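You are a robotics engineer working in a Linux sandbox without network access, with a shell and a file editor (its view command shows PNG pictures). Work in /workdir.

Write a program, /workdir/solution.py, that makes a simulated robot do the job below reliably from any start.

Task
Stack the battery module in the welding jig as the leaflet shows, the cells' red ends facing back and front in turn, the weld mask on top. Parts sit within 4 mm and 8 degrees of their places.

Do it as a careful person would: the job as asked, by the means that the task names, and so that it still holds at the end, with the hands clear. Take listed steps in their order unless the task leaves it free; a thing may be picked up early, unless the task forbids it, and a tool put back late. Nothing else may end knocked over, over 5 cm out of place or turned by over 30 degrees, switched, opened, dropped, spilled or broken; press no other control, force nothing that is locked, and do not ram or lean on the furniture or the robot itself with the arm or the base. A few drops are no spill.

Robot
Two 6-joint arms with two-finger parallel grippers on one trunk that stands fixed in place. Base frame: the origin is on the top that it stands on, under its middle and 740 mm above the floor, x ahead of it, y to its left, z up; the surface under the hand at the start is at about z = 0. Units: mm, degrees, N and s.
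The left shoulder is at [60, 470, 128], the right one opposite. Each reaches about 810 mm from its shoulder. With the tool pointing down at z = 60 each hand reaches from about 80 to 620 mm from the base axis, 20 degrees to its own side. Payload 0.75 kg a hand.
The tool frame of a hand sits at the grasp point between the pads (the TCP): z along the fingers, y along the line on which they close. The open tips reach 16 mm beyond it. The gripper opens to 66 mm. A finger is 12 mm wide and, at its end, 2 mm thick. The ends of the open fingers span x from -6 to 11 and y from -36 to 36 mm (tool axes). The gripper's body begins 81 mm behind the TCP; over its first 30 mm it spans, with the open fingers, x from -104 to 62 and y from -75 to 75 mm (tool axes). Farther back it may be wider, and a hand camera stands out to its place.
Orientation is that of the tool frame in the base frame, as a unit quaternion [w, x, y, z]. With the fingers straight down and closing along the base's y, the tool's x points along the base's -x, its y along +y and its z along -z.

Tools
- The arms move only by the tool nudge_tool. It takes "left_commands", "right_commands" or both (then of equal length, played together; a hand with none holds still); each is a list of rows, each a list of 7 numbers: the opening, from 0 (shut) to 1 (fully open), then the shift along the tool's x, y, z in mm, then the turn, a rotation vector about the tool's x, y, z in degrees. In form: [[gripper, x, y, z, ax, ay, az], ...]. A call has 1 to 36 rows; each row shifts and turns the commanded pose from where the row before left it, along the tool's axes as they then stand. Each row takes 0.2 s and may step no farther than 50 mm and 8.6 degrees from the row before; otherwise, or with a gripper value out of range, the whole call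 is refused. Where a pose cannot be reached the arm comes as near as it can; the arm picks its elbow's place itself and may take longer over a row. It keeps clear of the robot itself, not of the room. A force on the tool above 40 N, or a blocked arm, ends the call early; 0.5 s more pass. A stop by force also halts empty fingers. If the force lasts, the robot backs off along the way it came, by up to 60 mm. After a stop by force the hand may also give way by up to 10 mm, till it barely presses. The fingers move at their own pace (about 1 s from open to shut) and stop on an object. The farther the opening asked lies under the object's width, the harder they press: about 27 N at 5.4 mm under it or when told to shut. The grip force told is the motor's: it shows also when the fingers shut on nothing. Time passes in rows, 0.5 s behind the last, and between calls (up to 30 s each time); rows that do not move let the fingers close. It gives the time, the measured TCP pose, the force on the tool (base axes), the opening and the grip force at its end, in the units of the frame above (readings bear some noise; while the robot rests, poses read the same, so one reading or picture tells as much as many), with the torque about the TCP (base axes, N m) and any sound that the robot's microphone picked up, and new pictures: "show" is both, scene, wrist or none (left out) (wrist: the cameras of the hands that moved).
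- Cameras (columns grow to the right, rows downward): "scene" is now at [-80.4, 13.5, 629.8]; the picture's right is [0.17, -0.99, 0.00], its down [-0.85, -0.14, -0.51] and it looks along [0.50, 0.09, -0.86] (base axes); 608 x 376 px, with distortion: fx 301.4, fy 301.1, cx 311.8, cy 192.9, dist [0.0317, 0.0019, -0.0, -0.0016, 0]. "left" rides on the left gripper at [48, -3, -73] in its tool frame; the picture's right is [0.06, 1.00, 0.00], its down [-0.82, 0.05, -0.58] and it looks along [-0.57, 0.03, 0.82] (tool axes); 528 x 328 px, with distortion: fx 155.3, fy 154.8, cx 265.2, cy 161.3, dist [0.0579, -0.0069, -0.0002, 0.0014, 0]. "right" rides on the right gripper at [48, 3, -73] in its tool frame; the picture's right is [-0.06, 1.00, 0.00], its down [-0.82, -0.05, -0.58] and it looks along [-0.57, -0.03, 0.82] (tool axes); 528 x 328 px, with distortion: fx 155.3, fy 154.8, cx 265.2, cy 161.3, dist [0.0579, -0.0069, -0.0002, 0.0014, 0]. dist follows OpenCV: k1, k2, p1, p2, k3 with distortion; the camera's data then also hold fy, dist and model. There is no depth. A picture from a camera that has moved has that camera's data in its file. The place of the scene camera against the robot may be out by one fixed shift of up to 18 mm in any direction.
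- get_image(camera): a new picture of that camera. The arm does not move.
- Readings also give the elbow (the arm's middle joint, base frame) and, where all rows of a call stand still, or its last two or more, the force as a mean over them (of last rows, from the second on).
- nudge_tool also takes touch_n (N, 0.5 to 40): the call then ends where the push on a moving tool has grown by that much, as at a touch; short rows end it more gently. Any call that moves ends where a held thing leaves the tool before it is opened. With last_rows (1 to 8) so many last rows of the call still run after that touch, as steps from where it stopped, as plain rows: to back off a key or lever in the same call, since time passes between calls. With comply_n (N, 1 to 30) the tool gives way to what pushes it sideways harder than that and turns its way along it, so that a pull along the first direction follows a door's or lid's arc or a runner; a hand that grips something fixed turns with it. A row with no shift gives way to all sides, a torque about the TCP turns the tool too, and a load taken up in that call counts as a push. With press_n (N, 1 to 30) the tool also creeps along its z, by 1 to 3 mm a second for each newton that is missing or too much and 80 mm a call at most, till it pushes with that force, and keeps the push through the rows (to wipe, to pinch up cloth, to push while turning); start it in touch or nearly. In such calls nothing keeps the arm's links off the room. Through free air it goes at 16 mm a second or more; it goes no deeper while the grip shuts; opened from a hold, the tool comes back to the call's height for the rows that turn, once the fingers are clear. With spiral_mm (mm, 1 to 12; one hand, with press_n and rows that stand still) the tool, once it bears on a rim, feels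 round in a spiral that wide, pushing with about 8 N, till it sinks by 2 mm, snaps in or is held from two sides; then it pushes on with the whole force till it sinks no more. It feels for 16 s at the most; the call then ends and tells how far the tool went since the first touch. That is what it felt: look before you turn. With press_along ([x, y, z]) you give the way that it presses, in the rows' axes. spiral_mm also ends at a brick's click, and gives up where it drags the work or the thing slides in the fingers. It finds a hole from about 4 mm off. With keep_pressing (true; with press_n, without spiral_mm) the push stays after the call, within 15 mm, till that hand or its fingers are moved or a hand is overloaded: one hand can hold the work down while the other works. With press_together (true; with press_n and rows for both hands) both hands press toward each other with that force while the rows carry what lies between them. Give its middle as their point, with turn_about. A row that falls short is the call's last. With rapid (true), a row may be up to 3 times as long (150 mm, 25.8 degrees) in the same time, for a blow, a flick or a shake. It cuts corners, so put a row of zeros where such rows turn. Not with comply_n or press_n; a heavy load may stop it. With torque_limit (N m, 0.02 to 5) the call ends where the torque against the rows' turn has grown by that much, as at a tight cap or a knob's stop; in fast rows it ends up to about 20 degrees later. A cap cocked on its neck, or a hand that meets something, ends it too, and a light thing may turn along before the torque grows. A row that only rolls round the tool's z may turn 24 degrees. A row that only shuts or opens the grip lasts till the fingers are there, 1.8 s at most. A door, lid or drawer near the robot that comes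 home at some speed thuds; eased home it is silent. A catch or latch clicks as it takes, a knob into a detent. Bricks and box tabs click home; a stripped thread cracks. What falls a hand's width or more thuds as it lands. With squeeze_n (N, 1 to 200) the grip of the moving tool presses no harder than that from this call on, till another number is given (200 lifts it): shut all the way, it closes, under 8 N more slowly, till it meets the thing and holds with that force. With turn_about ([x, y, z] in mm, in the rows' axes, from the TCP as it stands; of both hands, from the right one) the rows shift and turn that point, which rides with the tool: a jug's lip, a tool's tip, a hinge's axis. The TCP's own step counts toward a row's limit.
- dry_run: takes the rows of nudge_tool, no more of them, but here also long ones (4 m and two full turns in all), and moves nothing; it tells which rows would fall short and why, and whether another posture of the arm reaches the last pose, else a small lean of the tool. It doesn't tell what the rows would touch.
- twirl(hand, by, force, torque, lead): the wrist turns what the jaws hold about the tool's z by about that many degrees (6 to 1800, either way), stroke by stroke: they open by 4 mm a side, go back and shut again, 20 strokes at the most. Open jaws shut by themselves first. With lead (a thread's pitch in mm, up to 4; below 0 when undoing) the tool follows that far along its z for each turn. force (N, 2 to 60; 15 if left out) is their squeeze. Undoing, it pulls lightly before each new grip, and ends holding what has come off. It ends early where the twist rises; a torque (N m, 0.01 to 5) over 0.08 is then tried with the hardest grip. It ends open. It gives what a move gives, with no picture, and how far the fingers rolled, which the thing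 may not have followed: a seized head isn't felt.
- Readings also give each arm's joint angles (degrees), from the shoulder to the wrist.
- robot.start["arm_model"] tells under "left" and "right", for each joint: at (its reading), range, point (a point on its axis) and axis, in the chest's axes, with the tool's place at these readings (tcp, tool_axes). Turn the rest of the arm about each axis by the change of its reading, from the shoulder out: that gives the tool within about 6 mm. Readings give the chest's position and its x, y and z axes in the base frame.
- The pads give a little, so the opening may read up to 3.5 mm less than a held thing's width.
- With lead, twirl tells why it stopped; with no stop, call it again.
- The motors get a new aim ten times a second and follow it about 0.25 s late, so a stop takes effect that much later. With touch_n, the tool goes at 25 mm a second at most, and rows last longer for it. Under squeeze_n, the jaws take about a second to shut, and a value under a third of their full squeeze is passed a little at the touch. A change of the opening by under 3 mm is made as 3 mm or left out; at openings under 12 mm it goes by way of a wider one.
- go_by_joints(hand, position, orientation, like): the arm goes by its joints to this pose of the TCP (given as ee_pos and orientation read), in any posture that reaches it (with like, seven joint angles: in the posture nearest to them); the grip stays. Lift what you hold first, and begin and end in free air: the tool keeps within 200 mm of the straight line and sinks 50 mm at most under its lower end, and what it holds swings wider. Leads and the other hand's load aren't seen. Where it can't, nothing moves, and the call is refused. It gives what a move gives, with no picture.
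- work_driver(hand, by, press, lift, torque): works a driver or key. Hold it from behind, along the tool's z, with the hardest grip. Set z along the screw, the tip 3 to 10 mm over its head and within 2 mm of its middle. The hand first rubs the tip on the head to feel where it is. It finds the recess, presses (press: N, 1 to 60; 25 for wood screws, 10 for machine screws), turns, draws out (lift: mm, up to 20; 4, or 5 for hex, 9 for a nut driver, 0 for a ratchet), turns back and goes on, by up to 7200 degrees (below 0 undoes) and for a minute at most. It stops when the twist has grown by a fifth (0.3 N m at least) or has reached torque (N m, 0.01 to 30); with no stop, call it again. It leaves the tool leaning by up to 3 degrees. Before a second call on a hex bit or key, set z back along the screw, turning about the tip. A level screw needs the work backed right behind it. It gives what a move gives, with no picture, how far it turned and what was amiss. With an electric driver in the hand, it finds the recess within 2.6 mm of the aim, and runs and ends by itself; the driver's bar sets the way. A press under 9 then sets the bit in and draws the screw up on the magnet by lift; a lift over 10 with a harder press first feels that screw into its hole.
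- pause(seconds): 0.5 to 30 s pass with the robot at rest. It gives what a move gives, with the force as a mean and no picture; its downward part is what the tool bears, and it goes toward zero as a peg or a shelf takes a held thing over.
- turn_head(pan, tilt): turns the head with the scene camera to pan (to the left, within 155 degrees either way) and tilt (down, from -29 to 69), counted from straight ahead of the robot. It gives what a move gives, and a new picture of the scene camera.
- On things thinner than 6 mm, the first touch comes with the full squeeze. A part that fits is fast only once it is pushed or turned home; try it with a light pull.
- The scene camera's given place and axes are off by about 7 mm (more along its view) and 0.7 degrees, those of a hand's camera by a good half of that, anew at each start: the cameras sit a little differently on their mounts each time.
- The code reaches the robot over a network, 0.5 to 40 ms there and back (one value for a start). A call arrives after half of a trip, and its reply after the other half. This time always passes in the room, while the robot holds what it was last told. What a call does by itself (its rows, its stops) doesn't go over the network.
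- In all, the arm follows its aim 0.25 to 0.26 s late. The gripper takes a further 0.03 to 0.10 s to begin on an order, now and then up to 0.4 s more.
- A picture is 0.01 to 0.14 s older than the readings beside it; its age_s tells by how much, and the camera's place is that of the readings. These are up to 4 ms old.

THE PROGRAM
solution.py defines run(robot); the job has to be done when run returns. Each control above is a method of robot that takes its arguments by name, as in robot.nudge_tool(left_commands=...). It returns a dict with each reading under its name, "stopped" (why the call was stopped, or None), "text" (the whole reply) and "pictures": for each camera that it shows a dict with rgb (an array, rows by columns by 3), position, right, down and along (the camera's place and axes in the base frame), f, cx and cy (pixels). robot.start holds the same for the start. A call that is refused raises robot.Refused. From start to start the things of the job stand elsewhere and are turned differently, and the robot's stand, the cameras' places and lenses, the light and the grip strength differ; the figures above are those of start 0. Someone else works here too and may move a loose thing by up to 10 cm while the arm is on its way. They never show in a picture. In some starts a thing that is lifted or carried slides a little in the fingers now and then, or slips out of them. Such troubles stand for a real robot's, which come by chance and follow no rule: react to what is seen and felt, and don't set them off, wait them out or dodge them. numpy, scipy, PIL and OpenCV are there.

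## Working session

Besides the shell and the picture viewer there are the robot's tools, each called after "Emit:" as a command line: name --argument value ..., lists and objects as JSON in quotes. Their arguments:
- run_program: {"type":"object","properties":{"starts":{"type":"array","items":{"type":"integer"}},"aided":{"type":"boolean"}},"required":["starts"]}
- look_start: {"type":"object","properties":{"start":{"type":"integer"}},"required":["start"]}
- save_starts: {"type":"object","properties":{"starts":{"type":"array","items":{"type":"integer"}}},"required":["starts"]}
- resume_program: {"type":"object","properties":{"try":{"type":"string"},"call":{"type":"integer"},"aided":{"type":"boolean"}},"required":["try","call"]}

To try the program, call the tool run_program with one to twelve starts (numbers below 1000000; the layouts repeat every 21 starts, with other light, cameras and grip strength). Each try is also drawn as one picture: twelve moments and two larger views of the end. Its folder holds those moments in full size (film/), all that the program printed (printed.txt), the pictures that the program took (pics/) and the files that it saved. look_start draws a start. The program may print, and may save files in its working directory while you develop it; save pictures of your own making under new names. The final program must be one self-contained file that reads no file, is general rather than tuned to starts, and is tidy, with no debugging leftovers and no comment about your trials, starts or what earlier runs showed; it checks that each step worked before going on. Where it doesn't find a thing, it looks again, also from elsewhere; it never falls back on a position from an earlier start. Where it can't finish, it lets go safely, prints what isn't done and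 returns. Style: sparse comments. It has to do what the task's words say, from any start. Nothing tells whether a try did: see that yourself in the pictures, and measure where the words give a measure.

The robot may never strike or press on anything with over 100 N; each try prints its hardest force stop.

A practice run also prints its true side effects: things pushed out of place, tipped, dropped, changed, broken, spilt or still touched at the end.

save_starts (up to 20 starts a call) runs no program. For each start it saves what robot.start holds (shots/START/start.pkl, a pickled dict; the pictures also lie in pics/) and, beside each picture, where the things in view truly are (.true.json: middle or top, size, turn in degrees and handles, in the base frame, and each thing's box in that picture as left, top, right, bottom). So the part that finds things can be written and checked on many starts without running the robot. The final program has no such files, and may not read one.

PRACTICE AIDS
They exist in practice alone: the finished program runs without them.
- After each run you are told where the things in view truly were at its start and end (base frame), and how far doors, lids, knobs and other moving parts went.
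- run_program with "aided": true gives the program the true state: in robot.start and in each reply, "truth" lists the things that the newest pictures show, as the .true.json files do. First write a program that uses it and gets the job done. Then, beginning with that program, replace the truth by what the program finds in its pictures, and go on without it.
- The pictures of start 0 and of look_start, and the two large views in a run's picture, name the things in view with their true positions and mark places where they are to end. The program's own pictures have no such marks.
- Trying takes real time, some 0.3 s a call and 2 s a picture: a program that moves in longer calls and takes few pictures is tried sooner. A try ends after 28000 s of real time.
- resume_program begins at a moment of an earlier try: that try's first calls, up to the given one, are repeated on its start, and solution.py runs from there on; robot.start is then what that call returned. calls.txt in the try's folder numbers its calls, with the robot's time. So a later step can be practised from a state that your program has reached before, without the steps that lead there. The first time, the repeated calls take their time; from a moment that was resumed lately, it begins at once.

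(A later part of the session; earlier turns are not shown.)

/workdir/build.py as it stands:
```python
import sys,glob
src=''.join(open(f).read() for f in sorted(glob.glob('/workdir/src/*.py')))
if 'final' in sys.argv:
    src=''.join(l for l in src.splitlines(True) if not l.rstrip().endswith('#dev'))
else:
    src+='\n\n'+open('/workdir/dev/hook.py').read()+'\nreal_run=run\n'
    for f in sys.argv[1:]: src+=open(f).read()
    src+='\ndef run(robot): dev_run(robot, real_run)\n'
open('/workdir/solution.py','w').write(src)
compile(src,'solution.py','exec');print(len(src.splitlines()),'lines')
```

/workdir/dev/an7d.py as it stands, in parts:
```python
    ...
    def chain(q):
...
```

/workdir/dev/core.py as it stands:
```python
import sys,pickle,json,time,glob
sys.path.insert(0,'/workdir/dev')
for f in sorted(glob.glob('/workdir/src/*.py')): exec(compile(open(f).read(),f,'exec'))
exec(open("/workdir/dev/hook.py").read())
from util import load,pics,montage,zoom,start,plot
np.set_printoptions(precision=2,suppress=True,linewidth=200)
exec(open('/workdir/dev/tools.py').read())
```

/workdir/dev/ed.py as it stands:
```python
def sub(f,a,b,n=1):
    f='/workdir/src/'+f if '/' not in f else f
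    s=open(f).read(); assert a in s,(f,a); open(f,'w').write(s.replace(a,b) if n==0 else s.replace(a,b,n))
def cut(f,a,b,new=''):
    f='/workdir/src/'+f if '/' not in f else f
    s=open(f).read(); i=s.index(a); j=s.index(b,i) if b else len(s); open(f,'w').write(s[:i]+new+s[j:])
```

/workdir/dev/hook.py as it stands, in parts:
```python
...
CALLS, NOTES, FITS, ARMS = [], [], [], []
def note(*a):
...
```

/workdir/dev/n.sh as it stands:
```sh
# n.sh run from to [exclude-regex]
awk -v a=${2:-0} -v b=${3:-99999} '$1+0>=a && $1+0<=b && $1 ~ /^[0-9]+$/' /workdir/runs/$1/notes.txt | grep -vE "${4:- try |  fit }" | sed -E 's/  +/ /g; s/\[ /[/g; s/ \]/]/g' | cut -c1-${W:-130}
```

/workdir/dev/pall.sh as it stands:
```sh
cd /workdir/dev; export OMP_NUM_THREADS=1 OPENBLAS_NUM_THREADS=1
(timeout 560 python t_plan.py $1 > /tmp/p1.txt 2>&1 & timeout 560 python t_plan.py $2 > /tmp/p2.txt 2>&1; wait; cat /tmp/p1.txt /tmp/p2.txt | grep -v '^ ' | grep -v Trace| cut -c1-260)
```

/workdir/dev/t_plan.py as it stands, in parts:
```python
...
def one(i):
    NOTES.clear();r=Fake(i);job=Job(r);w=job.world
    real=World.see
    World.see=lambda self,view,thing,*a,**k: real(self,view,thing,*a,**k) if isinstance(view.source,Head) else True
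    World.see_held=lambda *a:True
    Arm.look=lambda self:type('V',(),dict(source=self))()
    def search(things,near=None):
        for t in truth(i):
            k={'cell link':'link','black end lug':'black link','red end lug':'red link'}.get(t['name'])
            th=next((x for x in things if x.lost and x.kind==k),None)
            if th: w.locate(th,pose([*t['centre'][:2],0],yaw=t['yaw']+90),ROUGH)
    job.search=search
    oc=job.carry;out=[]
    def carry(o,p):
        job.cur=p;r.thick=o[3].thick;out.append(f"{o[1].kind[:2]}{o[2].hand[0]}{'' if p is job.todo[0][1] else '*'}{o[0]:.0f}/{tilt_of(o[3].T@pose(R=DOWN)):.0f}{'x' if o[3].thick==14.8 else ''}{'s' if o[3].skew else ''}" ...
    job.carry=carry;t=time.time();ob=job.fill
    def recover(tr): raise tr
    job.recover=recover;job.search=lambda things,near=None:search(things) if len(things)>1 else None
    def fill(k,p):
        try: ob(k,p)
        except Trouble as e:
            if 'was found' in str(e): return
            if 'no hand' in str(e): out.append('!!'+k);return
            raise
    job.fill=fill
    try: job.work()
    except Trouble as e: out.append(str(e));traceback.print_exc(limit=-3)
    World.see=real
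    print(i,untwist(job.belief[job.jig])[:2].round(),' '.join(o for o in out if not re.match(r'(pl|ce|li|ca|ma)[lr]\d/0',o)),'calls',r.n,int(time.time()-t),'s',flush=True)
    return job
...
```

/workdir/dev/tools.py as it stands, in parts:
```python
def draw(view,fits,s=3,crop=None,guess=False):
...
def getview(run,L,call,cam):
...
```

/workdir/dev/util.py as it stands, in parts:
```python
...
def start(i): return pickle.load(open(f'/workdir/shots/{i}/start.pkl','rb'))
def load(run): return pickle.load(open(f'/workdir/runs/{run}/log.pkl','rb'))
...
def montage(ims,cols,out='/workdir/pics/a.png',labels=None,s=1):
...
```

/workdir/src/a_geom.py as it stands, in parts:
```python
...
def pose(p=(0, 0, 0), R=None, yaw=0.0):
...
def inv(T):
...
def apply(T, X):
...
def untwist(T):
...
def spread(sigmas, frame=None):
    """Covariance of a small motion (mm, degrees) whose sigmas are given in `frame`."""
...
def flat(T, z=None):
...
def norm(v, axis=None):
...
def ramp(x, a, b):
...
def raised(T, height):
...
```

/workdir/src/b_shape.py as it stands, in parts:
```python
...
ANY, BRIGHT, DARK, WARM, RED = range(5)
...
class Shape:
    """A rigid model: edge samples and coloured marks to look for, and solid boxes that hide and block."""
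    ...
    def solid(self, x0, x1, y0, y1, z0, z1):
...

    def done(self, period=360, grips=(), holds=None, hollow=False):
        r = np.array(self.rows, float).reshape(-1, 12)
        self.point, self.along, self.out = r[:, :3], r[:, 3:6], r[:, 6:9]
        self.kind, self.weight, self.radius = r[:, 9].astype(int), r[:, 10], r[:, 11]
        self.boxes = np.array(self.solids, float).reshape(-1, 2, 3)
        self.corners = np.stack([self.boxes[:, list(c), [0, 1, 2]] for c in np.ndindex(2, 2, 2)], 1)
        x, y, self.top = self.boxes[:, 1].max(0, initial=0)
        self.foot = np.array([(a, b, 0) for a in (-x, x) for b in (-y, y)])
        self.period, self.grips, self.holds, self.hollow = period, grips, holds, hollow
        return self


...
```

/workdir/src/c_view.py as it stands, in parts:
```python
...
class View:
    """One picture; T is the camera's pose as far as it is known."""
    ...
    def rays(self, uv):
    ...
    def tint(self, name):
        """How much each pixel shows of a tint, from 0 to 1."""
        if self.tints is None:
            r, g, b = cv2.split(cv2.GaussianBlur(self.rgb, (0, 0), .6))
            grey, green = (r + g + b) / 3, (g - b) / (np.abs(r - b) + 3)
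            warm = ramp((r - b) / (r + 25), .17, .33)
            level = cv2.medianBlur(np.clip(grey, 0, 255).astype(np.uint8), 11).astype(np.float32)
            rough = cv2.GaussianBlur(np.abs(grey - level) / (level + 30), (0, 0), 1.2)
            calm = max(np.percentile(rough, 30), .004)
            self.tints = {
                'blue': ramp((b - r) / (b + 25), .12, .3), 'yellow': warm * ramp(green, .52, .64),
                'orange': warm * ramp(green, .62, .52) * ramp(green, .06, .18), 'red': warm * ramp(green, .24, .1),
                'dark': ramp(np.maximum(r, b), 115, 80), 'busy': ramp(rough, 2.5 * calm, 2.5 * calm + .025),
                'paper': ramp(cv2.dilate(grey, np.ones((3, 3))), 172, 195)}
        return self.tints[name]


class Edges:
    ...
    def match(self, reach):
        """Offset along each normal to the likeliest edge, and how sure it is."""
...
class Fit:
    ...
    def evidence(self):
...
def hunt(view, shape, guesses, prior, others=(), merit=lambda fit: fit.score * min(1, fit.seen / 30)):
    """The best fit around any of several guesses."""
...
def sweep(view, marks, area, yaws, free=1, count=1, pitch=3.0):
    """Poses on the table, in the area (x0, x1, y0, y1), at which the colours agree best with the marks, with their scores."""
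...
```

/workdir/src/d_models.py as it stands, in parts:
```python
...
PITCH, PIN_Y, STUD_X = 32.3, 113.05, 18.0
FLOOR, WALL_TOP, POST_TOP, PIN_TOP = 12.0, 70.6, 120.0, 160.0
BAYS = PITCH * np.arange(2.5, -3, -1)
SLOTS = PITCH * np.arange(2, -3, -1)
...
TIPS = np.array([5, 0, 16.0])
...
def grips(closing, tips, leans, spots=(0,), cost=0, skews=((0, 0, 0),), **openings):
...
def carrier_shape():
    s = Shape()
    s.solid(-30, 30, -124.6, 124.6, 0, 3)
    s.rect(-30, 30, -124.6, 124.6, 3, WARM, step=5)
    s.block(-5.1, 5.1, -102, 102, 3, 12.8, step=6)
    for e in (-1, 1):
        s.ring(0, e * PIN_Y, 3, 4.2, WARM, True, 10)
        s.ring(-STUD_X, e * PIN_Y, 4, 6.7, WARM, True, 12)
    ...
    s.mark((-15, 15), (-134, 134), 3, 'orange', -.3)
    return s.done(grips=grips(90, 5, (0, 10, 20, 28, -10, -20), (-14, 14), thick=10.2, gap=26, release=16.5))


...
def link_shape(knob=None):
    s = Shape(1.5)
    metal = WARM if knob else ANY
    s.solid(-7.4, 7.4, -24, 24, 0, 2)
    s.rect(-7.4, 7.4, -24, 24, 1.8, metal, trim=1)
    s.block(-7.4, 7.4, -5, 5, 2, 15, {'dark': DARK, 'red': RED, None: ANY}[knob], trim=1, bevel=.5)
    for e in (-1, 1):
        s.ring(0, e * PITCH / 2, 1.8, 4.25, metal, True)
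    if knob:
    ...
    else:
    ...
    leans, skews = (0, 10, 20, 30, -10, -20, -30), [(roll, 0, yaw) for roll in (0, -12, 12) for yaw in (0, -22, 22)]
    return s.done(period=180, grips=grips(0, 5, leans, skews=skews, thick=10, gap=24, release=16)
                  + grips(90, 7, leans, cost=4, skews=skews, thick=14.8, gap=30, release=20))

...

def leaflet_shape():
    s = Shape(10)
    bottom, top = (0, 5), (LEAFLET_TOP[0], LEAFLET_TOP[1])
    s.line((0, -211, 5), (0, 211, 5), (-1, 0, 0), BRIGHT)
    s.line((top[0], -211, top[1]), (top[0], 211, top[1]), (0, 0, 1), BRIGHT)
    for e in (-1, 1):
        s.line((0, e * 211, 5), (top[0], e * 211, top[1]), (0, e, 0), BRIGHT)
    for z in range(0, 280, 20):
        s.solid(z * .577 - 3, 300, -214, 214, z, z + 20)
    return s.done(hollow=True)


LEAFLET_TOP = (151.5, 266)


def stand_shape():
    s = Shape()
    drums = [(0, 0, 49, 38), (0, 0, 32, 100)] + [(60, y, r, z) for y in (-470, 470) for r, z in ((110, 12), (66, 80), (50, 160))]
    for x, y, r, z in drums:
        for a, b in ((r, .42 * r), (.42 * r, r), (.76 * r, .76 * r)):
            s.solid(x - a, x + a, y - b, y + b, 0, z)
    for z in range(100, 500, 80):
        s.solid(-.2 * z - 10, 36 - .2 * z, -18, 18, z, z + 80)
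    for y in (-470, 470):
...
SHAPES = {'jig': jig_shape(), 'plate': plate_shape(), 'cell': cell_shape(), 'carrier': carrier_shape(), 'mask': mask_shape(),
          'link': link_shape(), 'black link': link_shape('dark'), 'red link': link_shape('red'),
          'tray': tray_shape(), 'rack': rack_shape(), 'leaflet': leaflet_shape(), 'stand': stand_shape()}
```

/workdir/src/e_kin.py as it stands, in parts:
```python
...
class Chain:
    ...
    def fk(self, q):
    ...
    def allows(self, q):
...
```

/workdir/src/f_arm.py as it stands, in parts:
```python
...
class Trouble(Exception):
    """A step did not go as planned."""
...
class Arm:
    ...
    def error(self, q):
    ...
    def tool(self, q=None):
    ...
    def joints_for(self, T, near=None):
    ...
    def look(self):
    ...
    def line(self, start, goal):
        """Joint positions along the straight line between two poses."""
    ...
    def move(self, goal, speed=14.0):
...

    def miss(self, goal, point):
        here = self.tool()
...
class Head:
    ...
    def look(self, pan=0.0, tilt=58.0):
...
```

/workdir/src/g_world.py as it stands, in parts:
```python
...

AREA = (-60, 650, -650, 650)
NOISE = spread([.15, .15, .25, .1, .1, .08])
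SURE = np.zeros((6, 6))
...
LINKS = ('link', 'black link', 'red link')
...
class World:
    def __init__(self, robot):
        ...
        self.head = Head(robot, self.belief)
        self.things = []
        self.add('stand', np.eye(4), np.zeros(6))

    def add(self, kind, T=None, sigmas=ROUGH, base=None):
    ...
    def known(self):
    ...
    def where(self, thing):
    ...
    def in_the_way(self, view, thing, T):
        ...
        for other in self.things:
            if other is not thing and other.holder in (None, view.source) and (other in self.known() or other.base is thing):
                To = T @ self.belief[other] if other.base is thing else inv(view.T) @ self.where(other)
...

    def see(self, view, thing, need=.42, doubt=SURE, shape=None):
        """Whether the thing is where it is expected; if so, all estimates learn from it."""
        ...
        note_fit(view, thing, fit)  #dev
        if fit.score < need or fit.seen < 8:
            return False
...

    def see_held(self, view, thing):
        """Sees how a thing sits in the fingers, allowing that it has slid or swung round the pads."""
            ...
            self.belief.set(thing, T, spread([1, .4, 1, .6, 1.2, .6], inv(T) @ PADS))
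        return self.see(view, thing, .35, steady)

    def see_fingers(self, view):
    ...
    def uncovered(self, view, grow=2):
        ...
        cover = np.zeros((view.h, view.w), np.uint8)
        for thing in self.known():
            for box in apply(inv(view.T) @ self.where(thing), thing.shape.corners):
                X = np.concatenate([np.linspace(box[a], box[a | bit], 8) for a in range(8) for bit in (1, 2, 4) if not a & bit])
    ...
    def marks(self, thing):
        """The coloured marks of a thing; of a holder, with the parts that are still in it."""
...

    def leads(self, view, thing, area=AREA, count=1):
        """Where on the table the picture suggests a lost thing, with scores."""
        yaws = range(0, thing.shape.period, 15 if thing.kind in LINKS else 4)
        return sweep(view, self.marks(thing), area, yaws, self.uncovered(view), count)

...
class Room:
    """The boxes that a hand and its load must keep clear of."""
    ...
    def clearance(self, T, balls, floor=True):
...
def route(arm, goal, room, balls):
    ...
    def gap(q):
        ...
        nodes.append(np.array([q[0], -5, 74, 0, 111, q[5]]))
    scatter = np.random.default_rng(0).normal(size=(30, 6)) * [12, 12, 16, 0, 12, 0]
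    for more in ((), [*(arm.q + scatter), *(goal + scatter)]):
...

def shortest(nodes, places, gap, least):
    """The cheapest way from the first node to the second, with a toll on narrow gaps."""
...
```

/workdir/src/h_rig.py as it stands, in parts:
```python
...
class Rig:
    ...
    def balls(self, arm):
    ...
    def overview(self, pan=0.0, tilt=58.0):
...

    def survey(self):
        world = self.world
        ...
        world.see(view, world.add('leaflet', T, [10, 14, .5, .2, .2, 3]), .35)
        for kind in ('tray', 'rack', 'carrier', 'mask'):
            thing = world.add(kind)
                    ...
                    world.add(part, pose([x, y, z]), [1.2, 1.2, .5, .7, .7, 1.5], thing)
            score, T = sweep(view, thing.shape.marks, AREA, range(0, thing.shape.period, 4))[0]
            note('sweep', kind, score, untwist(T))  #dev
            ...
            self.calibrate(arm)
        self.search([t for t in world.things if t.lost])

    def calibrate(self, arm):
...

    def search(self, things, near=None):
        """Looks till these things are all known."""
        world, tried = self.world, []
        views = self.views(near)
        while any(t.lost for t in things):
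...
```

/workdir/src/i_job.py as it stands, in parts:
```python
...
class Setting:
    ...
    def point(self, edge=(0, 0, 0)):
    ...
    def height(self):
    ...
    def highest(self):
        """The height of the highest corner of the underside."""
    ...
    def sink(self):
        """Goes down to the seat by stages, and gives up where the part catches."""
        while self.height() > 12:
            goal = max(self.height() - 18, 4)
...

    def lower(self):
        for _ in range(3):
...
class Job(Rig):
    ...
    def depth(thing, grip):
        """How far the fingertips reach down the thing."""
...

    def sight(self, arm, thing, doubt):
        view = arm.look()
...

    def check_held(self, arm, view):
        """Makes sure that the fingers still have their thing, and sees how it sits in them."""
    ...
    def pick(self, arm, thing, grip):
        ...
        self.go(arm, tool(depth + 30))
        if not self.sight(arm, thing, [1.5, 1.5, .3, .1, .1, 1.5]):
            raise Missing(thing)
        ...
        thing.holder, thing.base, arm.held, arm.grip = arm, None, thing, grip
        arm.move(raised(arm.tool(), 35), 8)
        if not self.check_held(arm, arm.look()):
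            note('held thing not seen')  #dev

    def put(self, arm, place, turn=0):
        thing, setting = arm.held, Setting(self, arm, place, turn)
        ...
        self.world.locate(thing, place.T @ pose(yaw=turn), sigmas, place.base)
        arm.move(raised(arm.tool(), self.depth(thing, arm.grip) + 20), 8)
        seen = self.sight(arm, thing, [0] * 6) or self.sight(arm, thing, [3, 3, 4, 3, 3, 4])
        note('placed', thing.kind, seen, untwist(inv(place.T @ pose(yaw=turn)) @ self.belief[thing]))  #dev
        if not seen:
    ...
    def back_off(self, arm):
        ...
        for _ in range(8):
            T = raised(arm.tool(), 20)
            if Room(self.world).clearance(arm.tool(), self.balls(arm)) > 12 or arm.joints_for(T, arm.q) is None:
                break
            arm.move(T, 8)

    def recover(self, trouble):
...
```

View /workdir/pics/a.png

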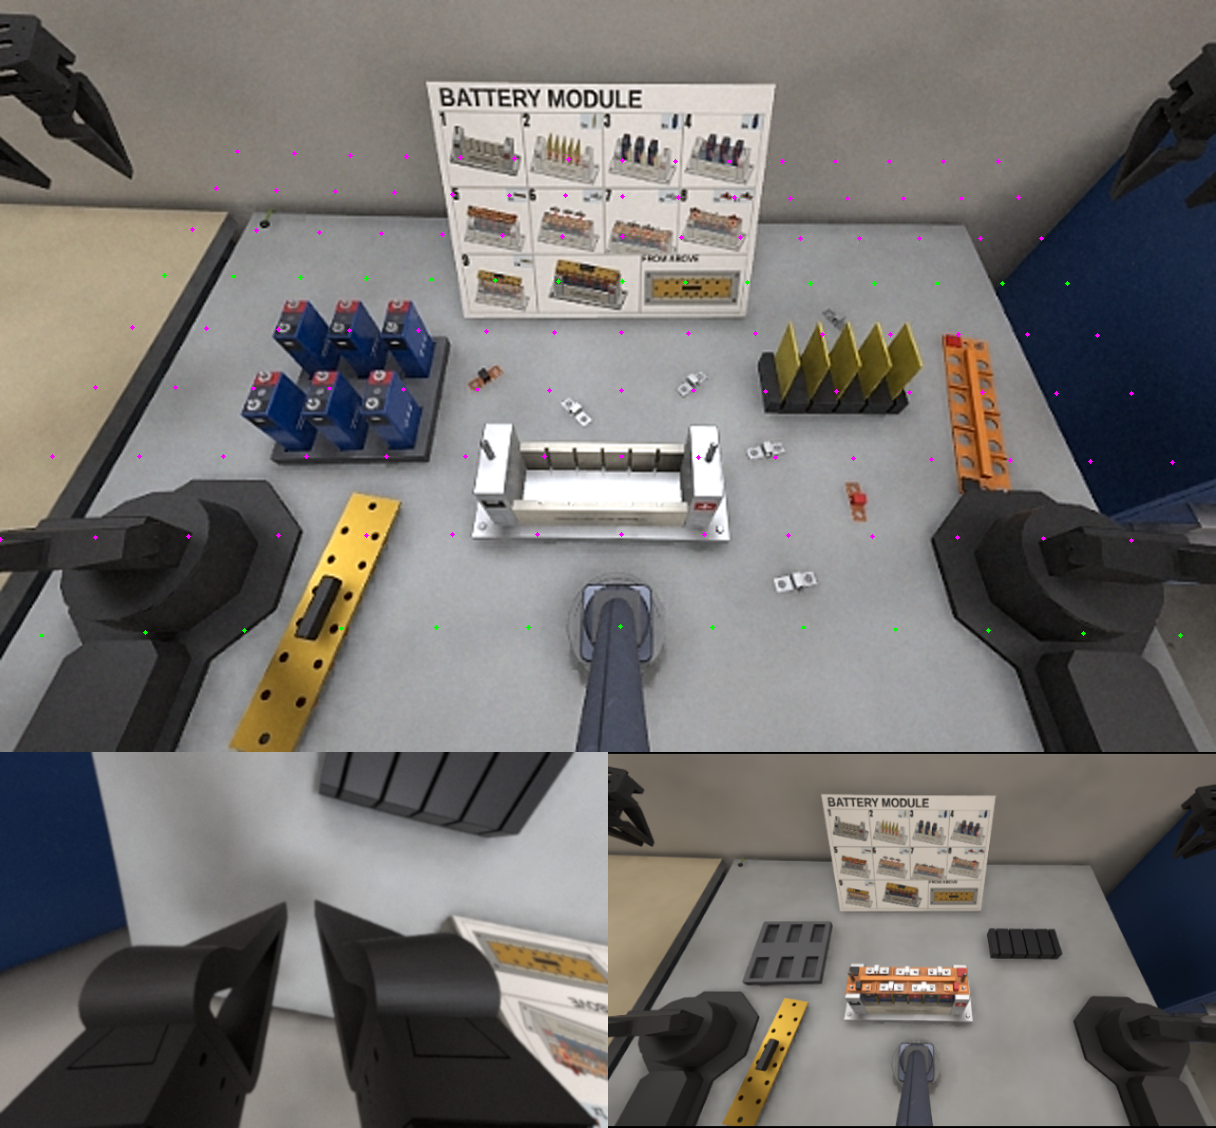

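```bash
cd /workdir/dev; cat > t_table.py <<'E'
from core import *
V=[]
for r in sorted(glob.glob('/workdir/runs/0*')):
    r=r.split('/')[-1]
    if int(r[:3])<8: continue
    L=load(r)
    if 'scene' in L['calls'][2][2]['pictures']: V.append((r,getview(r,L,3,'scene')))
V=list({r.split('_')[1]:(r,v) for r,v in V}.values())
V+=[(str(i),View(start(i)['pictures']['scene'])) for i in range(20)]
def table():
    s=Shape(12);s.solid(0,1,0,1,0,1)
    for e in(-1,1):
        s.line((0,e*260,0),(0,e*590,0),(1,0,0),BRIGHT)
        s.line((0,e*605,0),(-380,e*605,0),(0,e,0),BRIGHT)
    return s.done(hollow=True)
ims=[]
for r,v in V:
    f=hunt(v,SHAPES['leaflet'],[inv(v.T)@pose([x,y,0]) for x in range(380,621,60) for y in range(-150,151,75)],spread([13,16,4,.5,.5,3]))
    g=hunt(v,table(),[inv(v.T)@pose([x,y,0]) for x in range(560,861,60) for y in range(-120,121,60)],spread([14,14,6,.5,.5,1.5]))
    print(r,untwist(v.T@f.T).round()[[0,1,5]],round(g.score,2),int(g.seen),untwist(v.T@g.T).round()[[0,1,2,5]],(v.T@g.T-v.T@f.T)[0,3].round())
    ims.append(cv2.resize(draw(v,[g],1),(400,247),interpolation=cv2.INTER_AREA))
montage(ims[6:],4)
v=V[5][1]
for uv in ((501,141),(608,45)):
    d=v.rays(uv)[0];o=v.T[:3,3];print(o+d*(640-o[0])/d[0])
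E
python t_table.py
```

```text
016_start2 [467. -34.  -2.] 0.8 123 [682. -19.  -3.  -0.] 216.0
016_start3 [482.   6.  -4.] 0.8 123 [741.   4.  -5.  -1.] 259.0
015_start21 [492.  57.   1.] 0.8 123 [739.  76.  -4.   0.] 247.0
015_start23 [475. -35.  -2.] 0.82 123 [691. -19.  -4.  -0.] 215.0
015_start24 [484.  12.  -3.] 0.8 124 [743.  16.  -4.   0.] 259.0
016_start9 [425.  25.   1.] 0.83 124 [642.  18.  -3.  -1.] 216.0
0 [497.  74.  -1.] 0.64 124 [744.  91.   8.   0.] 247.0
1 [479. -46.  -1.] 0.61 123 [ 734. -108.  -12.    0.] 255.0
2 [474. -37.  -1.] 0.71 123 [689. -21.  10.  -0.] 216.0
3 [485.   2.  -4.] 0.66 123 [744.   1.   1.  -1.] 259.0
4 [ 491. -110.   -7.] 0.72 122 [743. -36.   7.   0.] 253.0
5 [523. -12.  -1.] 0.66 121 [747.  24.   2.   1.] 224.0
6 [511.  13.  -2.] 0.66 123 [743.   0.   0.   1.] 233.0
7 [512. 108.   1.] 0.63 123 [740.  83. -21.   1.] 228.0
8 [518.  80.   3.] 0.71 124 [745.  78.  10.  -0.] 227.0
9 [431.  26.   0.] 0.6 124 [681.  44. -13.  -1.] 250.0
10 [509. -28.  -0.] 0.67 122 [739. -30.   1.  -0.] 230.0
11 [500. -24.   0.] 0.73 124 [751. -23.  10.   0.] 250.0
12 [524. -58.  -2.] 0.68 122 [748. -20.  -1.   0.] 224.0
13 [537.  97.  -0.] 0.69 123 [757.  74.  -3.   0.] 220.0
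14 [484.  -4.   1.] 0.63 124 [726. -12.   2.   0.] 242.0
15 [525. -19.  -0.] 0.61 122 [774.  -4.  -1.   0.] 249.0
16 [514.  29.  -0.] 0.43 124 [759.  32. -14.  -1.] 246.0
17 [505.  24.   1.] 0.4 122 [721.  -5.  13.   1.] 216.0
18 [423. -48.  -1.] 0.81 123 [651. -38.  -3.  -1.] 228.0
19 [539.   4.  -1.] 0.52 120 [805. -53.  -6.  -0.] 266.0
[ 640.   -746.47 -151.06]
[ 640.   -786.35  217.32]
```

View /workdir/pics/a.png

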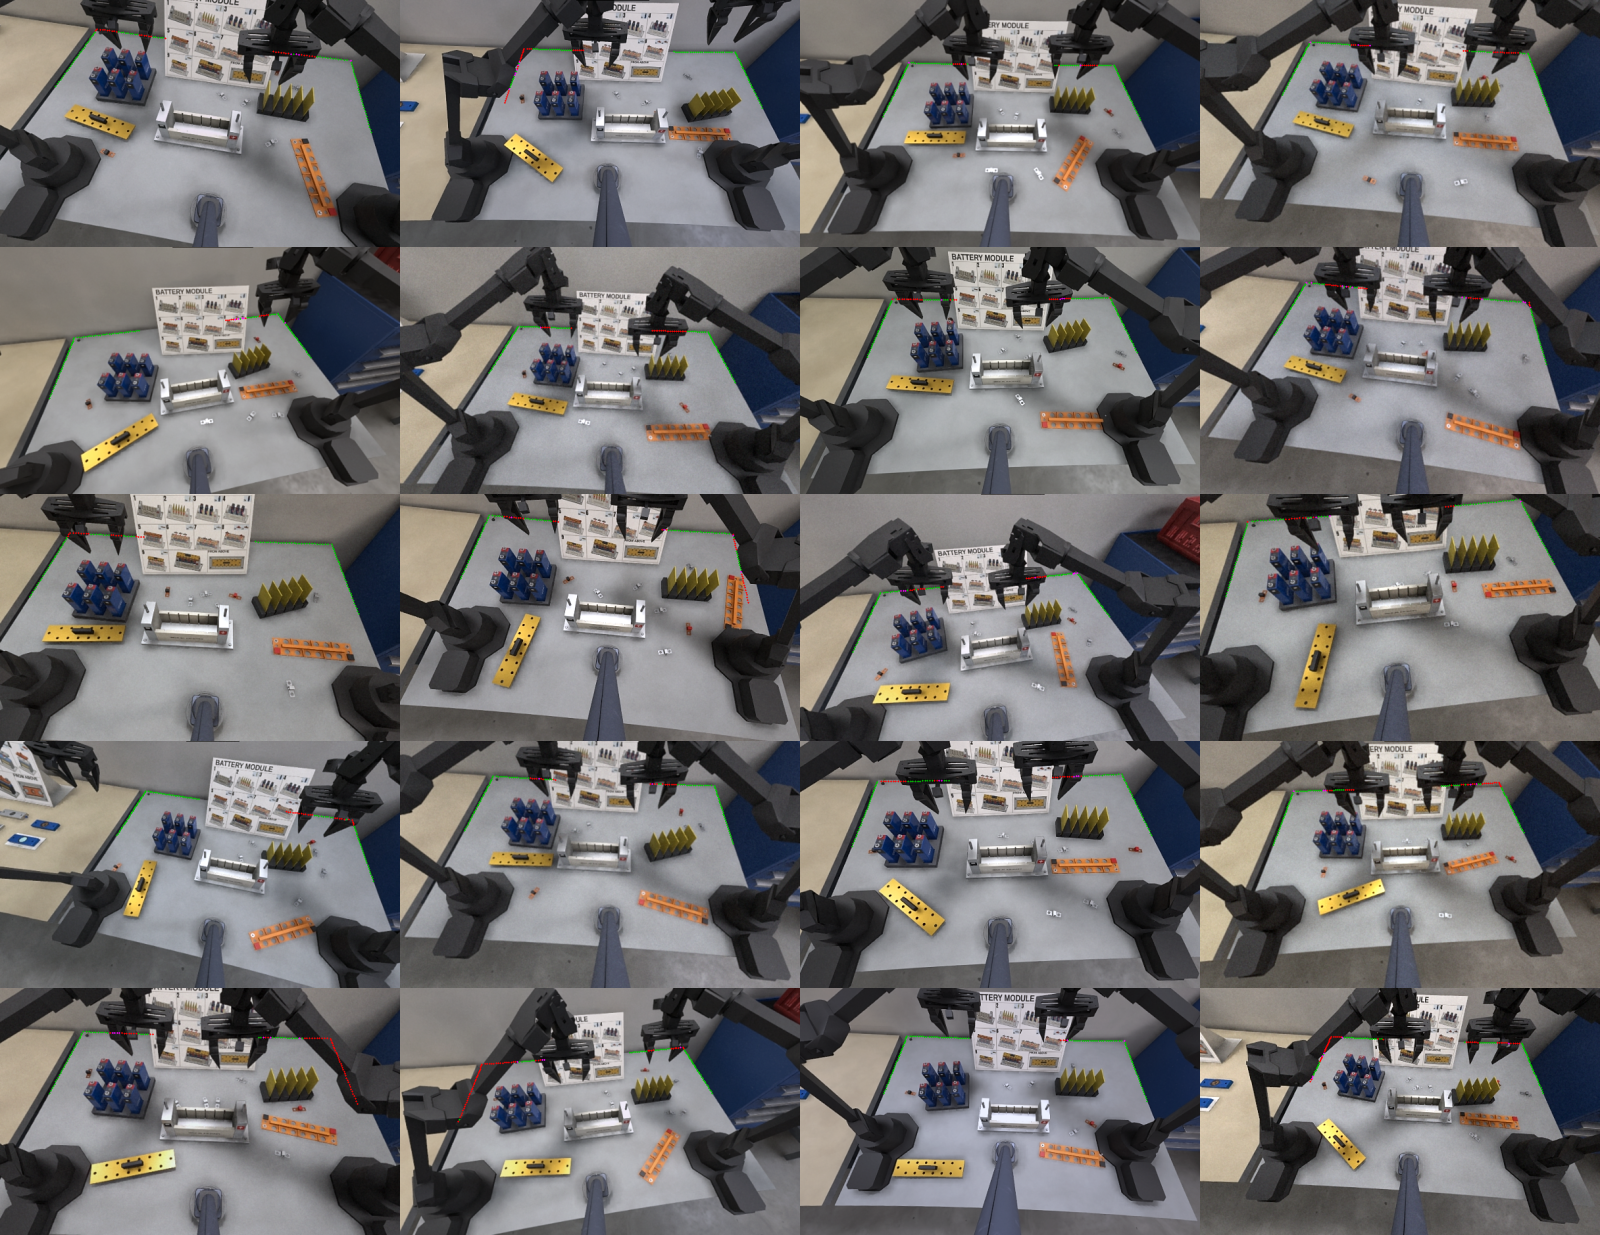

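```bash
cd /workdir; W=120 bash dev/n.sh 016_start3 546 726 ' try |  fit '
```

```text
550 grip miss [-0. -0.3 -0.8 -0.2 -0.3 0.]
551 width 55.60
570 peck False [0.3 -1.2 -0.5 -0.1 0. 0.2]
572 entry 108 0 -5.96 -5.94 [0. -0.1 0. 0. -0. 0.]
581 tipped [4.6 0.1 0.6 0. -0.1 0.4]
582 slid [-3.7 0.2 1.6 -0.3 -0.1 0.]
584 entry 58.60 0 -8.32 -8.21 [-1.1 -0.3 -0. -0.3 -0. -0.1]
585 sink 32.28 [-1. -0.1 -6.1 0.1 0.1 -0.2]
597 peck True [0. -0.2 -0.5 -0. 0.3 -0.3]
599 entry 108 0 -6.69 -6.46 [-1. -0.8 -0. -0.8 0.1 -0.6]
606 tipped [-0.1 0.3 -0.8 0. -0.2 0.3]
607 slid [-1.5 0.1 1.7 -0.4 -0.2 0.3]
609 entry 58.60 0 -6.10 -5.93 [-0.8 0.3 -0. 0.1 0.3 -0.2]
610 sink 34.50 [-0.7 0.6 -7. 0.4 0.3 -0.]
624 peck False [-0.1 -1.2 4.1 -0.5 0.1 0.3]
626 entry 108 0 -3.36 -3.18 [-0.6 0.3 -0. -0.3 0.2 0.1]
635 tipped [-2. 0.2 0.7 0.1 0.3 0.2]
636 slid [-1.1 -0.8 3. -0.4 0. 0.3]
638 entry 58.60 0 -10.34 -10.13 [0.4 -0.1 0. -0.2 -0.3 -0.1]
639 sink 30.26 [0.4 -0.6 -1.9 -0.3 0.1 0.1]
640 sink 14.17 [0.5 -0.1 -0.9 -0. 0. 0.]
641 sink 4 [0.6 0.3 -3.1 0.2 0.1 -0.2]
643 seat 1.50 1.61 [0.4 0.1 -1.5 0.2 0.1 -0.2]
646 seat 1.36 1.44 [0.4 -0.2 -1.4 0.1 0.1 -0.2]
649 seat 2.46 2.68 [0.2 -0.3 -2.5 0.4 0.2 -0.2]
652 seat 1.39 1.42 [0.4 -0.8 -1.4 -0.1 -0. -0.2]
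655 seat 1.61 1.72 [0.3 -1. -1.6 -0.1 -0.2 -0.2]
658 seat 1.77 1.88 [0.2 -0.8 -1.8 0.1 0.2 -0.2]
659 TROUBLE the cell does not go down
672 peck True [-0.1 0.2 -0.7 0.2 0.1 -0.1]
674 entry 15.00 0 -4.89 -4.83 [-0.9 0. -0. -0.1 0.1 -0.]
676 seat -0.16 0.02 [-0.6 -0.7 0.2 -0.4 0.2 0.4]
680 placed cell True [0.4 0.3 -0.1 -0. -0.2 -0.2]
680 carry cell left 9.58 [0. -80.8 12. 0. 0. 180.] lean 18.00 56 0.00
687 grip miss [-0.1 0.3 -0.3 0. 0.2 0.5]
688 width 55.60
701 peck True [0.3 -0.4 -1.1 0.1 -0.2 -0.3]
703 entry 108 0 -2.81 -2.68 [0.4 0. 0. -0.1 -0.2 -0.4]
711 tipped [0.8 -0.4 1.7 0. 0.3 0.]
712 slid [-3.1 -0.5 1.5 -0.3 -0.2 -0.]
714 entry 58.60 0 -6.85 -6.80 [-0.4 -0.5 0. -0. 0.1 -0.1]
715 sink 33.75 [-0.2 -0.1 -3.2 0.1 0.1 -0.1]
716 sink 18.94 [-0.4 -0.2 -4.1 0.1 0.1 0.]
717 sink 5.03 [-0.4 0. -5. 0.1 0.1 -0.1]
719 seat 2.04 2.08 [-0.6 -0.8 -2. -0.1 -0. -0.1]
722 seat 1.18 1.25 [-0.4 -1.1 -1.2 -0.2 0.1 -0.]
726 placed cell True [-0.1 0.5 0.8 0.3 -0.2 -0.1]
726 checkpoint 9
726 carry carrier right 5.77 [0. 0. 120.6 0. 0. 0.] lean 0.00 10.20 0.00
```

```bash
cd /workdir; cat > /tmp/e.py <<'E'
import sys; sys.path.insert(0,'/workdir/dev')
from ed import *
cut('d_models.py','def leaflet_shape():','def stand_shape','''def leaflet_shape():
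    s = Shape(10)
    s.line((0, -211.5, 5), (0, 211.5, 5), (-1, 0, 0), BRIGHT)
    s.line((151.5, -211.5, 266), (151.5, 211.5, 266), (0, 0, 1), BRIGHT)
    for e in (-1, 1):
        s.line((0, e * 211.5, 5), (151.5, e * 211.5, 266), (0, e, 0), BRIGHT)
    for z in range(0, 280, 20):
        s.solid(.577 * z - 4, 220, -220, 220, z, z + 20)
    return s.done(hollow=True)


def table_shape():
    """The table from the middle of its back edge, with the wall behind it and limits to both sides."""
    s = Shape(12)
    s.solid(-15, 200, -900, 900, 0, 900)
    for e in (-1, 1):
        s.line((0, e * 260, 0), (0, e * 590, 0), (1, 0, 0), BRIGHT)
        s.line((0, e * TABLE_HALF, 0), (-380, e * TABLE_HALF, 0), (0, e, 0), BRIGHT)
        s.solid(-900, 0, e * (TABLE_HALF + 130), e * 900, 0, 900)
    return s.done(hollow=True)


''')
sub('d_models.py',"'leaflet': leaflet_shape(), 'stand': stand_shape()}","'leaflet': leaflet_shape(), 'table': table_shape(), 'stand': stand_shape()}")
sub('d_models.py',"BAYS = PITCH","TABLE_HALF = 605.0\nBAYS = PITCH")
sub('d_models.py',"    metal = WARM if knob else ANY\n","")
sub('d_models.py',"1.8, metal, trim=1)","1.8, trim=1)")
sub('d_models.py',"4.25, metal, True)","4.25, hole=True)")
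sub('d_models.py',"return s.done(period=180, grips=grips(0, 5, leans","return s.done(period=180, need=.3, grips=grips(0, 5, leans")
sub('d_models.py',"grips(90, 5, (0, 10, 20, 28, -10, -20), (-14, 14), thick=10.2, gap=26","grips(90, 5.5, (0, 10, 20, 28, -10, -20), (-14, 14), thick=10.2, gap=24")
sub('b_shape.py',"holds=None, hollow=False):","holds=None, hollow=False, need=.42):")
sub('b_shape.py',"self.period, self.grips, self.holds, self.hollow = period, grips, holds, hollow","self.period, self.grips, self.holds, self.hollow, self.need = period, grips, holds, hollow, need")
sub('c_view.py',""" + .025),
                'paper': ramp(cv2.dilate(grey, np.ones((3, 3))), 172, 195)}""",""" + .025)}""")
# world
sub('g_world.py',"AREA = (-60, 650, -650, 650)\n","")
sub('g_world.py',"        self.things = []\n","        self.things, self.area = [], None\n")
sub('g_world.py',"def see(self, view, thing, need=.42,","def see(self, view, thing, need=None,")
sub('g_world.py',"if fit.score < need or","if fit.score < (need or thing.shape.need) or")
sub('g_world.py',"    def see_held(self",'''    def see_either(self, view, thing, doubt, wide):
        """The same, but with the wide doubt where that explains the picture much better."""
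        near, far = (self.match(view, thing, d)[1] for d in (doubt, wide))
        return self.see(view, thing, doubt=wide if far.evidence() > near.evidence() + .07 * near.seen else doubt)

    def see_held(self''')
sub('g_world.py',"return self.see(view, thing, .35, steady)","return self.see(view, thing, thing.shape.need - .07, steady)")
sub('g_world.py',"""        for thing in self.known():
            for box""","""        for thing in (t for t in self.known() if t.kind != 'table'):
            for box""")
sub('g_world.py',"area=AREA, count=1","area=None, count=1")
sub('g_world.py',"return sweep(view, self.marks(thing), area, yaws","return sweep(view, self.marks(thing), area or self.area, yaws")
sub('g_world.py',"if other is not thing and other.holder","if other is not thing and other.kind != 'table' and other.holder")
# rig
cut('h_rig.py','    def survey(self):','        for kind in (\'tray\'','''    def landmark(self, kind, xs, ys, sigmas):
        """Finds a thing by its outline with the head, from any of these rough places; returns it and the picture."""
        for pan, tilt in ((0, 58), (10, 50), (-10, 66), (-10, 45)):
            view = self.overview(pan, tilt)
            guesses = [inv(view.T) @ pose([x, y, 0]) for x in xs for y in ys]
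            fit = hunt(view, SHAPES[kind], guesses, spread([13, 13, 4, .5, .5, sigmas[5]]))
            note(kind, fit.score, fit.seen, untwist(view.T @ fit.T))  #dev
            if fit and fit.score > .33:
                thing = self.world.add(kind, flat(view.T @ fit.T, 0), sigmas)
                self.world.see(view, thing, .25)
                return thing, view
        raise Trouble(f'the {kind} was not found')

    def survey(self):
        world = self.world
        for arm in self.arms:
            world.see_fingers(arm.view(self.robot.start['pictures'][arm.hand]))
        across = range(-120, 121, 60)
        self.jig, _ = self.landmark('jig', range(140, 321, 60), across, [15, 15, .3, .05, .05, 2.5])
        self.landmark('leaflet', range(380, 621, 60), across, [15, 15, 2, .3, .3, 3])
        table, view = self.landmark('table', range(560, 861, 60), across, [15, 15, 2, .2, .2, 1.5])
        x, y = self.belief[table][:2, 3]
        world.area = (-60, x - 25, y - TABLE_HALF + 22, y + TABLE_HALF - 22)
''')
sub('h_rig.py',"thing.shape.marks, AREA,","thing.shape.marks, world.area,")
sub('h_rig.py',"        self.search([t for t in world.things if t.lost])\n","""        self.search([t for t in world.things if t.lost and t.kind not in LINKS])
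        self.search([t for t in world.things if t.lost], limit=3)
""")
sub('h_rig.py','''    def search(self, things, near=None):
        """Looks till these things are all known."""
        world, tried = self.world, []
        views = self.views(near)''','''    def search(self, things, near=None, limit=None):
        """Looks till these things are all known."""
        world, tried = self.world, []
        views = itertools.islice(self.views(near), limit)''')
# arm
sub('f_arm.py','''    def miss(self, goal, point):''','''    def rise(self, height):
        """Goes straight up, or as far as the arm reaches; returns how far."""
        here = self.tool()
        for h in np.arange(height, 1, -3):
            if self.joints_for(raised(here, h), self.q) is not None:
                self.move(raised(here, h), 8)
                return h
        return 0

    def miss(self, goal, point):''')
# job
cut('i_job.py','        while self.height() > 12:','    def lower(self):','''        for _ in range(6):
            if self.height() > 12:
                goal = max(self.height() - 18, 4)
                self.arm.move(self.tool(goal), 6)
                miss = self.arm.miss(self.tool(goal), self.point())
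                note('  sink', goal, miss)  #dev
                if miss[2] < -11 or norm(miss[:2]) > 7:
                    return False
        for attempt, shift in enumerate(((0, 0, 0), (0, 0, 0), (0, 2, 0), (0, -2, 0), (2, 0, 0), (-2, 0, 0))):
            if attempt:
                self.arm.move(self.tool(self.height() + 2), 4)
            self.arm.move(self.tool(-3 - min(attempt, 2), pose(shift)), 4)
            self.arm.touching = True
            self.look()
            note('seat', self.height(), self.highest(), self.arm.miss(self.tool(), self.point()))  #dev
            if self.highest() < min(2.4 + .4 * attempt, 3.6):
                return True
        return False

''')
cut('i_job.py','    def sight(self, arm','    def check_held','''    def sight(self, arm, thing, doubt, wide=None):
        view = arm.look()
        if thing.base and not self.world.see(view, thing.base, .35) and thing.base is not self.jig:
            return False
        if wide:
            return self.world.see_either(view, thing, spread(doubt), spread(wide))
        return self.world.see(view, thing, doubt=spread(doubt))

''')
sub('i_job.py',"[1.5, 1.5, .3, .1, .1, 1.5]):","[1.5, 1.5, .3, .1, .1, 1.5], None if thing.base else [6, 6, .3, .1, .1, 7]):")
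sub('i_job.py',"""        arm.move(raised(arm.tool(), 35), 8)
        if not self.check_held(arm, arm.look()):
            note('held thing not seen')  #dev
""","""        arm.rise(35)
        if not self.check_held(arm, arm.look()):
            note('held thing not seen')  #dev
            pass  #dev
        left = thing.shape.top - apply(inv(self.belief[thing]), TIPS)[2]
        note('depth', depth, left)  #dev
        if left < .5 * depth:
            raise Trouble(f'the {thing.kind} hangs too low in the fingers')
""")
sub('i_job.py',"""        arm.move(raised(arm.tool(), self.depth(thing, arm.grip) + 20), 8)
        seen = self.sight(arm, thing, [0] * 6) or self.sight(arm, thing, [3, 3, 4, 3, 3, 4])
""","""        arm.rise(self.depth(thing, arm.grip) + 20)
        seen = self.sight(arm, thing, [0] * 6, [2, 2, 4, 3, 3, 3])
""")
sub('i_job.py',"""            T = raised(arm.tool(), 20)
            if Room(self.world).clearance(arm.tool(), self.balls(arm)) > 12 or arm.joints_for(T, arm.q) is None:
                break
            arm.move(T, 8)
""","""            if Room(self.world).clearance(arm.tool(), self.balls(arm)) > 12 or arm.rise(20) < 10:
                break
""")
sub('i_job.py',"""        if not self.check_held(arm, arm.look()):
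            note('held thing not seen')  #dev
            pass  #dev
""","""        self.check_held(arm, arm.look())
""")
E
python /tmp/e.py; grep -n "AREA" src/*.py dev/t_plan.py; sed -i 's/def search(things,near=None):/def search(things,near=None,limit=None):/; s/job.search=lambda things,near=None:/job.search=lambda things,near=None,limit=None:/; s/    World.see_held=lambda \*a:True/    World.see_held=World.see_either=lambda *a:True/' dev/t_plan.py; bash dev/pall.sh "0 1 2 3 4 5 6 7 8 9" "10 11 12 13 14 15 16 17 18 19"
```

```text
0 [246.  81.] plr*4/0 plr*4/0 plr*4/0 plr6/10 car6/10 lil8/10 lil10/30 lir*10/20 lil8/20 calls 426 27 s
1 [206. -81.] cel8/10 cel*4/0 cel10/18 cel*5/0 lir6/10 mal4/10 calls 373 24 s
2 [192. -18.] cel8/10 cel10/18 lil*16/30xs calls 365 23 s
core.Trouble: there is no clear way
3 [246.  12.] plr*4/0 plr5/10 cel7/10 cel9/18 lil8/10 lir*15/30x there is no clear way calls 342 21 s
4 [249. -35.] cel10/18 cel10/10 cel*5/0 calls 361 22 s
5 [252.  18.] plr*4/0 plr6/10 cel7/10 cel10/18 calls 368 22 s
6 [244. -14.] plr6/10 cel9/18 cel7/10 cel*5/0 lir6/10 lir7/10 lir*11/20x lir8/20 calls 375 23 s
7 [246.  77.] plr*4/0 plr*4/0 plr*5/0 plr6/10 car6/20 lil8/10 lir*6/20 lil8/20 mal3/10 calls 426 26 s
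8 [246.  79.] plr*4/0 plr*4/0 plr*4/0 plr5/10 car6/10 lil*17/20x lil7/10 calls 421 27 s
9 [145.  21.] plr*3/0 cel7/10 car6/10 lil7/10 calls 365 21 s
10 [241. -28.] cel9/18 cel7/10 cel*4/0 lir11/20 calls 359 21 s
11 [251. -22.] plr5/10 cel9/18 cel7/10 cel*4/0 lir6/10 lir8/10 lir9/20 calls 359 22 s
12 [252. -29.] cel9/18 cel9/10 cel*5/0 lir10/30 calls 361 21 s
13 [258.  72.] plr*3/0 plr*3/0 plr*4/0 plr5/10 car6/10 lir*8/20 lil8/20 calls 420 24 s
14 [237. -18.] plr5/10 cel8/18 cel7/10 cel*4/0 lir4/10 calls 363 22 s
15 [255. -27.] plr5/10 cel9/18 cel8/10 cel*5/0 lir5/10 lir7/10 calls 359 22 s
16 [235.  17.] plr*4/0 plr5/10 cel6/10 cel9/18 lil8/20 lir8/10 calls 370 23 s
17 [234. -16.] plr5/10 cel8/18 cel7/10 cel*4/0 lir5/10 calls 359 22 s
18 [155. -27.] cel7/10 cel7/10 cel10/18 lir7/10 calls 347 20 s
19 [258. -29.] cel10/18 cel9/10 cel*5/0 lir6/10 lir10/20 calls 360 21 s
```

```bash
cd /workdir/dev; cat > /tmp/t.py <<'E'
import sys; sys.path.insert(0,'/workdir/dev')
from t_plan import *
import core
orig=core.route
def route(arm,goal,room,balls):
    try: return orig(arm,goal,room,balls)
    except Trouble:
        e=arm.error(goal)
        print('held',arm.held,'from',untwist(arm.tool()),room.clearance(arm.tool(),balls),'to',untwist(arm.tool(goal)),room.clearance(arm.tool(goal),balls));raise
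core.route=route
job=one(3)
for t in job.world.things:
    if t.kind in('rack','leaflet','table','link'): print(t.kind,untwist(job.world.where(t)))
print('\n'.join(NOTES[-5:]))
E
python /tmp/t.py 2>&1 | grep -v '^ '
```

```text
Traceback (most recent call last):
core.Trouble: there is no clear way
held <core.Thing object at 0x7f369457fd90> from [ 479.76 -270.19   55.87 -149.04  -66.33  -39.79] 21.0067138671875 to [ 100.     12.54   38.68  110.48 -110.48   29.48] 8.999862670898438
3 [246.  12.] plr*4/0 plr5/10 cel7/10 cel9/18 lil8/10 lir*15/30x there is no clear way calls 342 21 s
leaflet [481.78   4.88   0.02   0.03  -0.05  -4.26]
table [740.73   3.99  -1.33  -0.01  -0.04  -0.85]
rack [ 400.77 -264.17   -0.03    0.01   -0.01    1.33]
link [ 488.14 -260.86   35.19    0.04    0.03  -42.01]
link [263.61  11.47 125.19  -0.01  -0.01  -0.89]
link [262.61 -53.12 125.2   -0.01  -0.01  -0.89]
link [264.61  76.06 125.18  -0.01  -0.01  -0.89]
link [0. 0. 0. 0. 0. 0.]
0 TROUBLE there is no clear way
0 TROUBLE there is no clear way
0 TROUBLE there is no clear way
0 TROUBLE there is no clear way
0 TROUBLE there is no clear way
```

```bash
cd /workdir/dev; cat > /tmp/t.py <<'E'
import sys; sys.path.insert(0,'/workdir/dev')
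from t_plan import *
import core
orig=core.route
def route(arm,goal,room,balls):
    try: return orig(arm,goal,room,balls)
    except Trouble:
        e=arm.error(goal);print(arm.q,goal)
        for q in (arm.q,goal):
            T=arm.tool(q)
            for s in [(0,0,10),(0,0,20),(0,0,40),(0,0,90),(0,0,150),(30,0,30),(-30,0,30)]:
                n=arm.joints_for(pose(s)@T,q);print(s,n,n is not None and room.clearance(pose(s)@T,balls))
        raise SystemExit
core.route=route
job=one(3)
E
python /tmp/t.py 2>&1 | grep -v '^ '
```

```text
[ 19.57  14.21 111.53  28.09  30.34 130.17] [ 86.05  57.3   38.08  -2.16 114.58  -4.36]
(0, 0, 10) [ 19.57  13.12 110.86  26.76  31.9  131.73] 21.00146484375
(0, 0, 20) [ 19.57  12.09 110.12  25.55  33.49 133.17] 20.9962158203125
(0, 0, 40) [ 19.57  10.17 108.47  23.45  36.73 135.73] 20.985702514648438
(0, 0, 90) [ 19.57   6.33 103.28  19.64  45.14 140.78] 28.567474365234375
(0, 0, 150) [ 19.57   3.59  94.99  16.79  55.62 145.23] 40.0
(30, 0, 30) [ 18.14  15.76 102.41  24.03  37.68 134.15] 18.76446533203125
(-30, 0, 30) [ 21.23   6.51 115.79  24.55  32.8  135.42] 27.643451690673828
(0, 0, 10) [ 86.05  56.96  36.83  -2.19 116.17  -4.43] 8.999862670898438
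(0, 0, 20) [ 86.05  56.73  35.36  -2.22 117.86  -4.5 ] 8.999862670898438
(0, 0, 40) [ 86.05  56.7   31.61  -2.31 121.65  -4.67] 9.474872589111328
(0, 0, 90) None False
(0, 0, 150) None False
(30, 0, 30) [ 83.13  58.12  30.76  -3.99 120.92  -8.05] 2.2919464111328125
(-30, 0, 30) [ 89.    56.02  34.84  -0.57 119.17  -1.19] -14.121557235717773
```

```bash
cd /workdir; cat > /tmp/e.py <<'E'
import sys; sys.path.insert(0,'/workdir/dev')
from ed import *
cut('g_world.py',"    scatter = np.random","def shortest",'''    random = np.random.default_rng(0)

    def freedom(q):
        return gap(q) + .1 * arm.chain.fk(q)[2, 3]

    def climb(q):
        """Small random steps out of a narrow place."""
        for step in random.normal(size=(250, 6)) * [3, 3, 4, 2, 4, 4]:
            if arm.chain.allows(q + step) and min(gap(q + step), gap(q + step / 2)) > least and freedom(q + step) > freedom(q):
                q = q + step
                yield q

    for _ in range(3):
        way = shortest(nodes, [arm.chain.fk(q)[:3, 3] for q in nodes], gap, least)
        if way:
            return way
        nodes += [*list(climb(arm.q))[:40:2], *list(climb(goal))[:40:2]]
    raise Trouble('there is no clear way')


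''')
E
python /tmp/e.py; bash dev/pall.sh "3 8 2" "0 6 7"; python build.py
```

```text
3 [246.  12.] plr*4/0 plr5/10 cel7/10 cel9/18 lil8/10 lir*15/30x lir8/20 calls 382 22 s
8 [246.  79.] plr*4/0 plr*4/0 plr*4/0 plr5/10 car6/10 lil*17/20x lil7/10 calls 421 25 s
2 [192. -18.] cel8/10 cel10/18 lil*16/30xs calls 365 23 s
0 [246.  81.] plr*4/0 plr*4/0 plr*4/0 plr6/10 car6/10 lil8/10 lil10/30 lir*10/20 lil8/20 calls 426 25 s
6 [244. -14.] plr6/10 cel9/18 cel7/10 cel*5/0 lir6/10 lir7/10 lir*11/20x lir8/20 calls 375 22 s
7 [246.  77.] plr*4/0 plr*4/0 plr*5/0 plr6/10 car6/20 lil8/10 lir*6/20 lil8/20 mal3/10 calls 426 25 s
1879 lines
```

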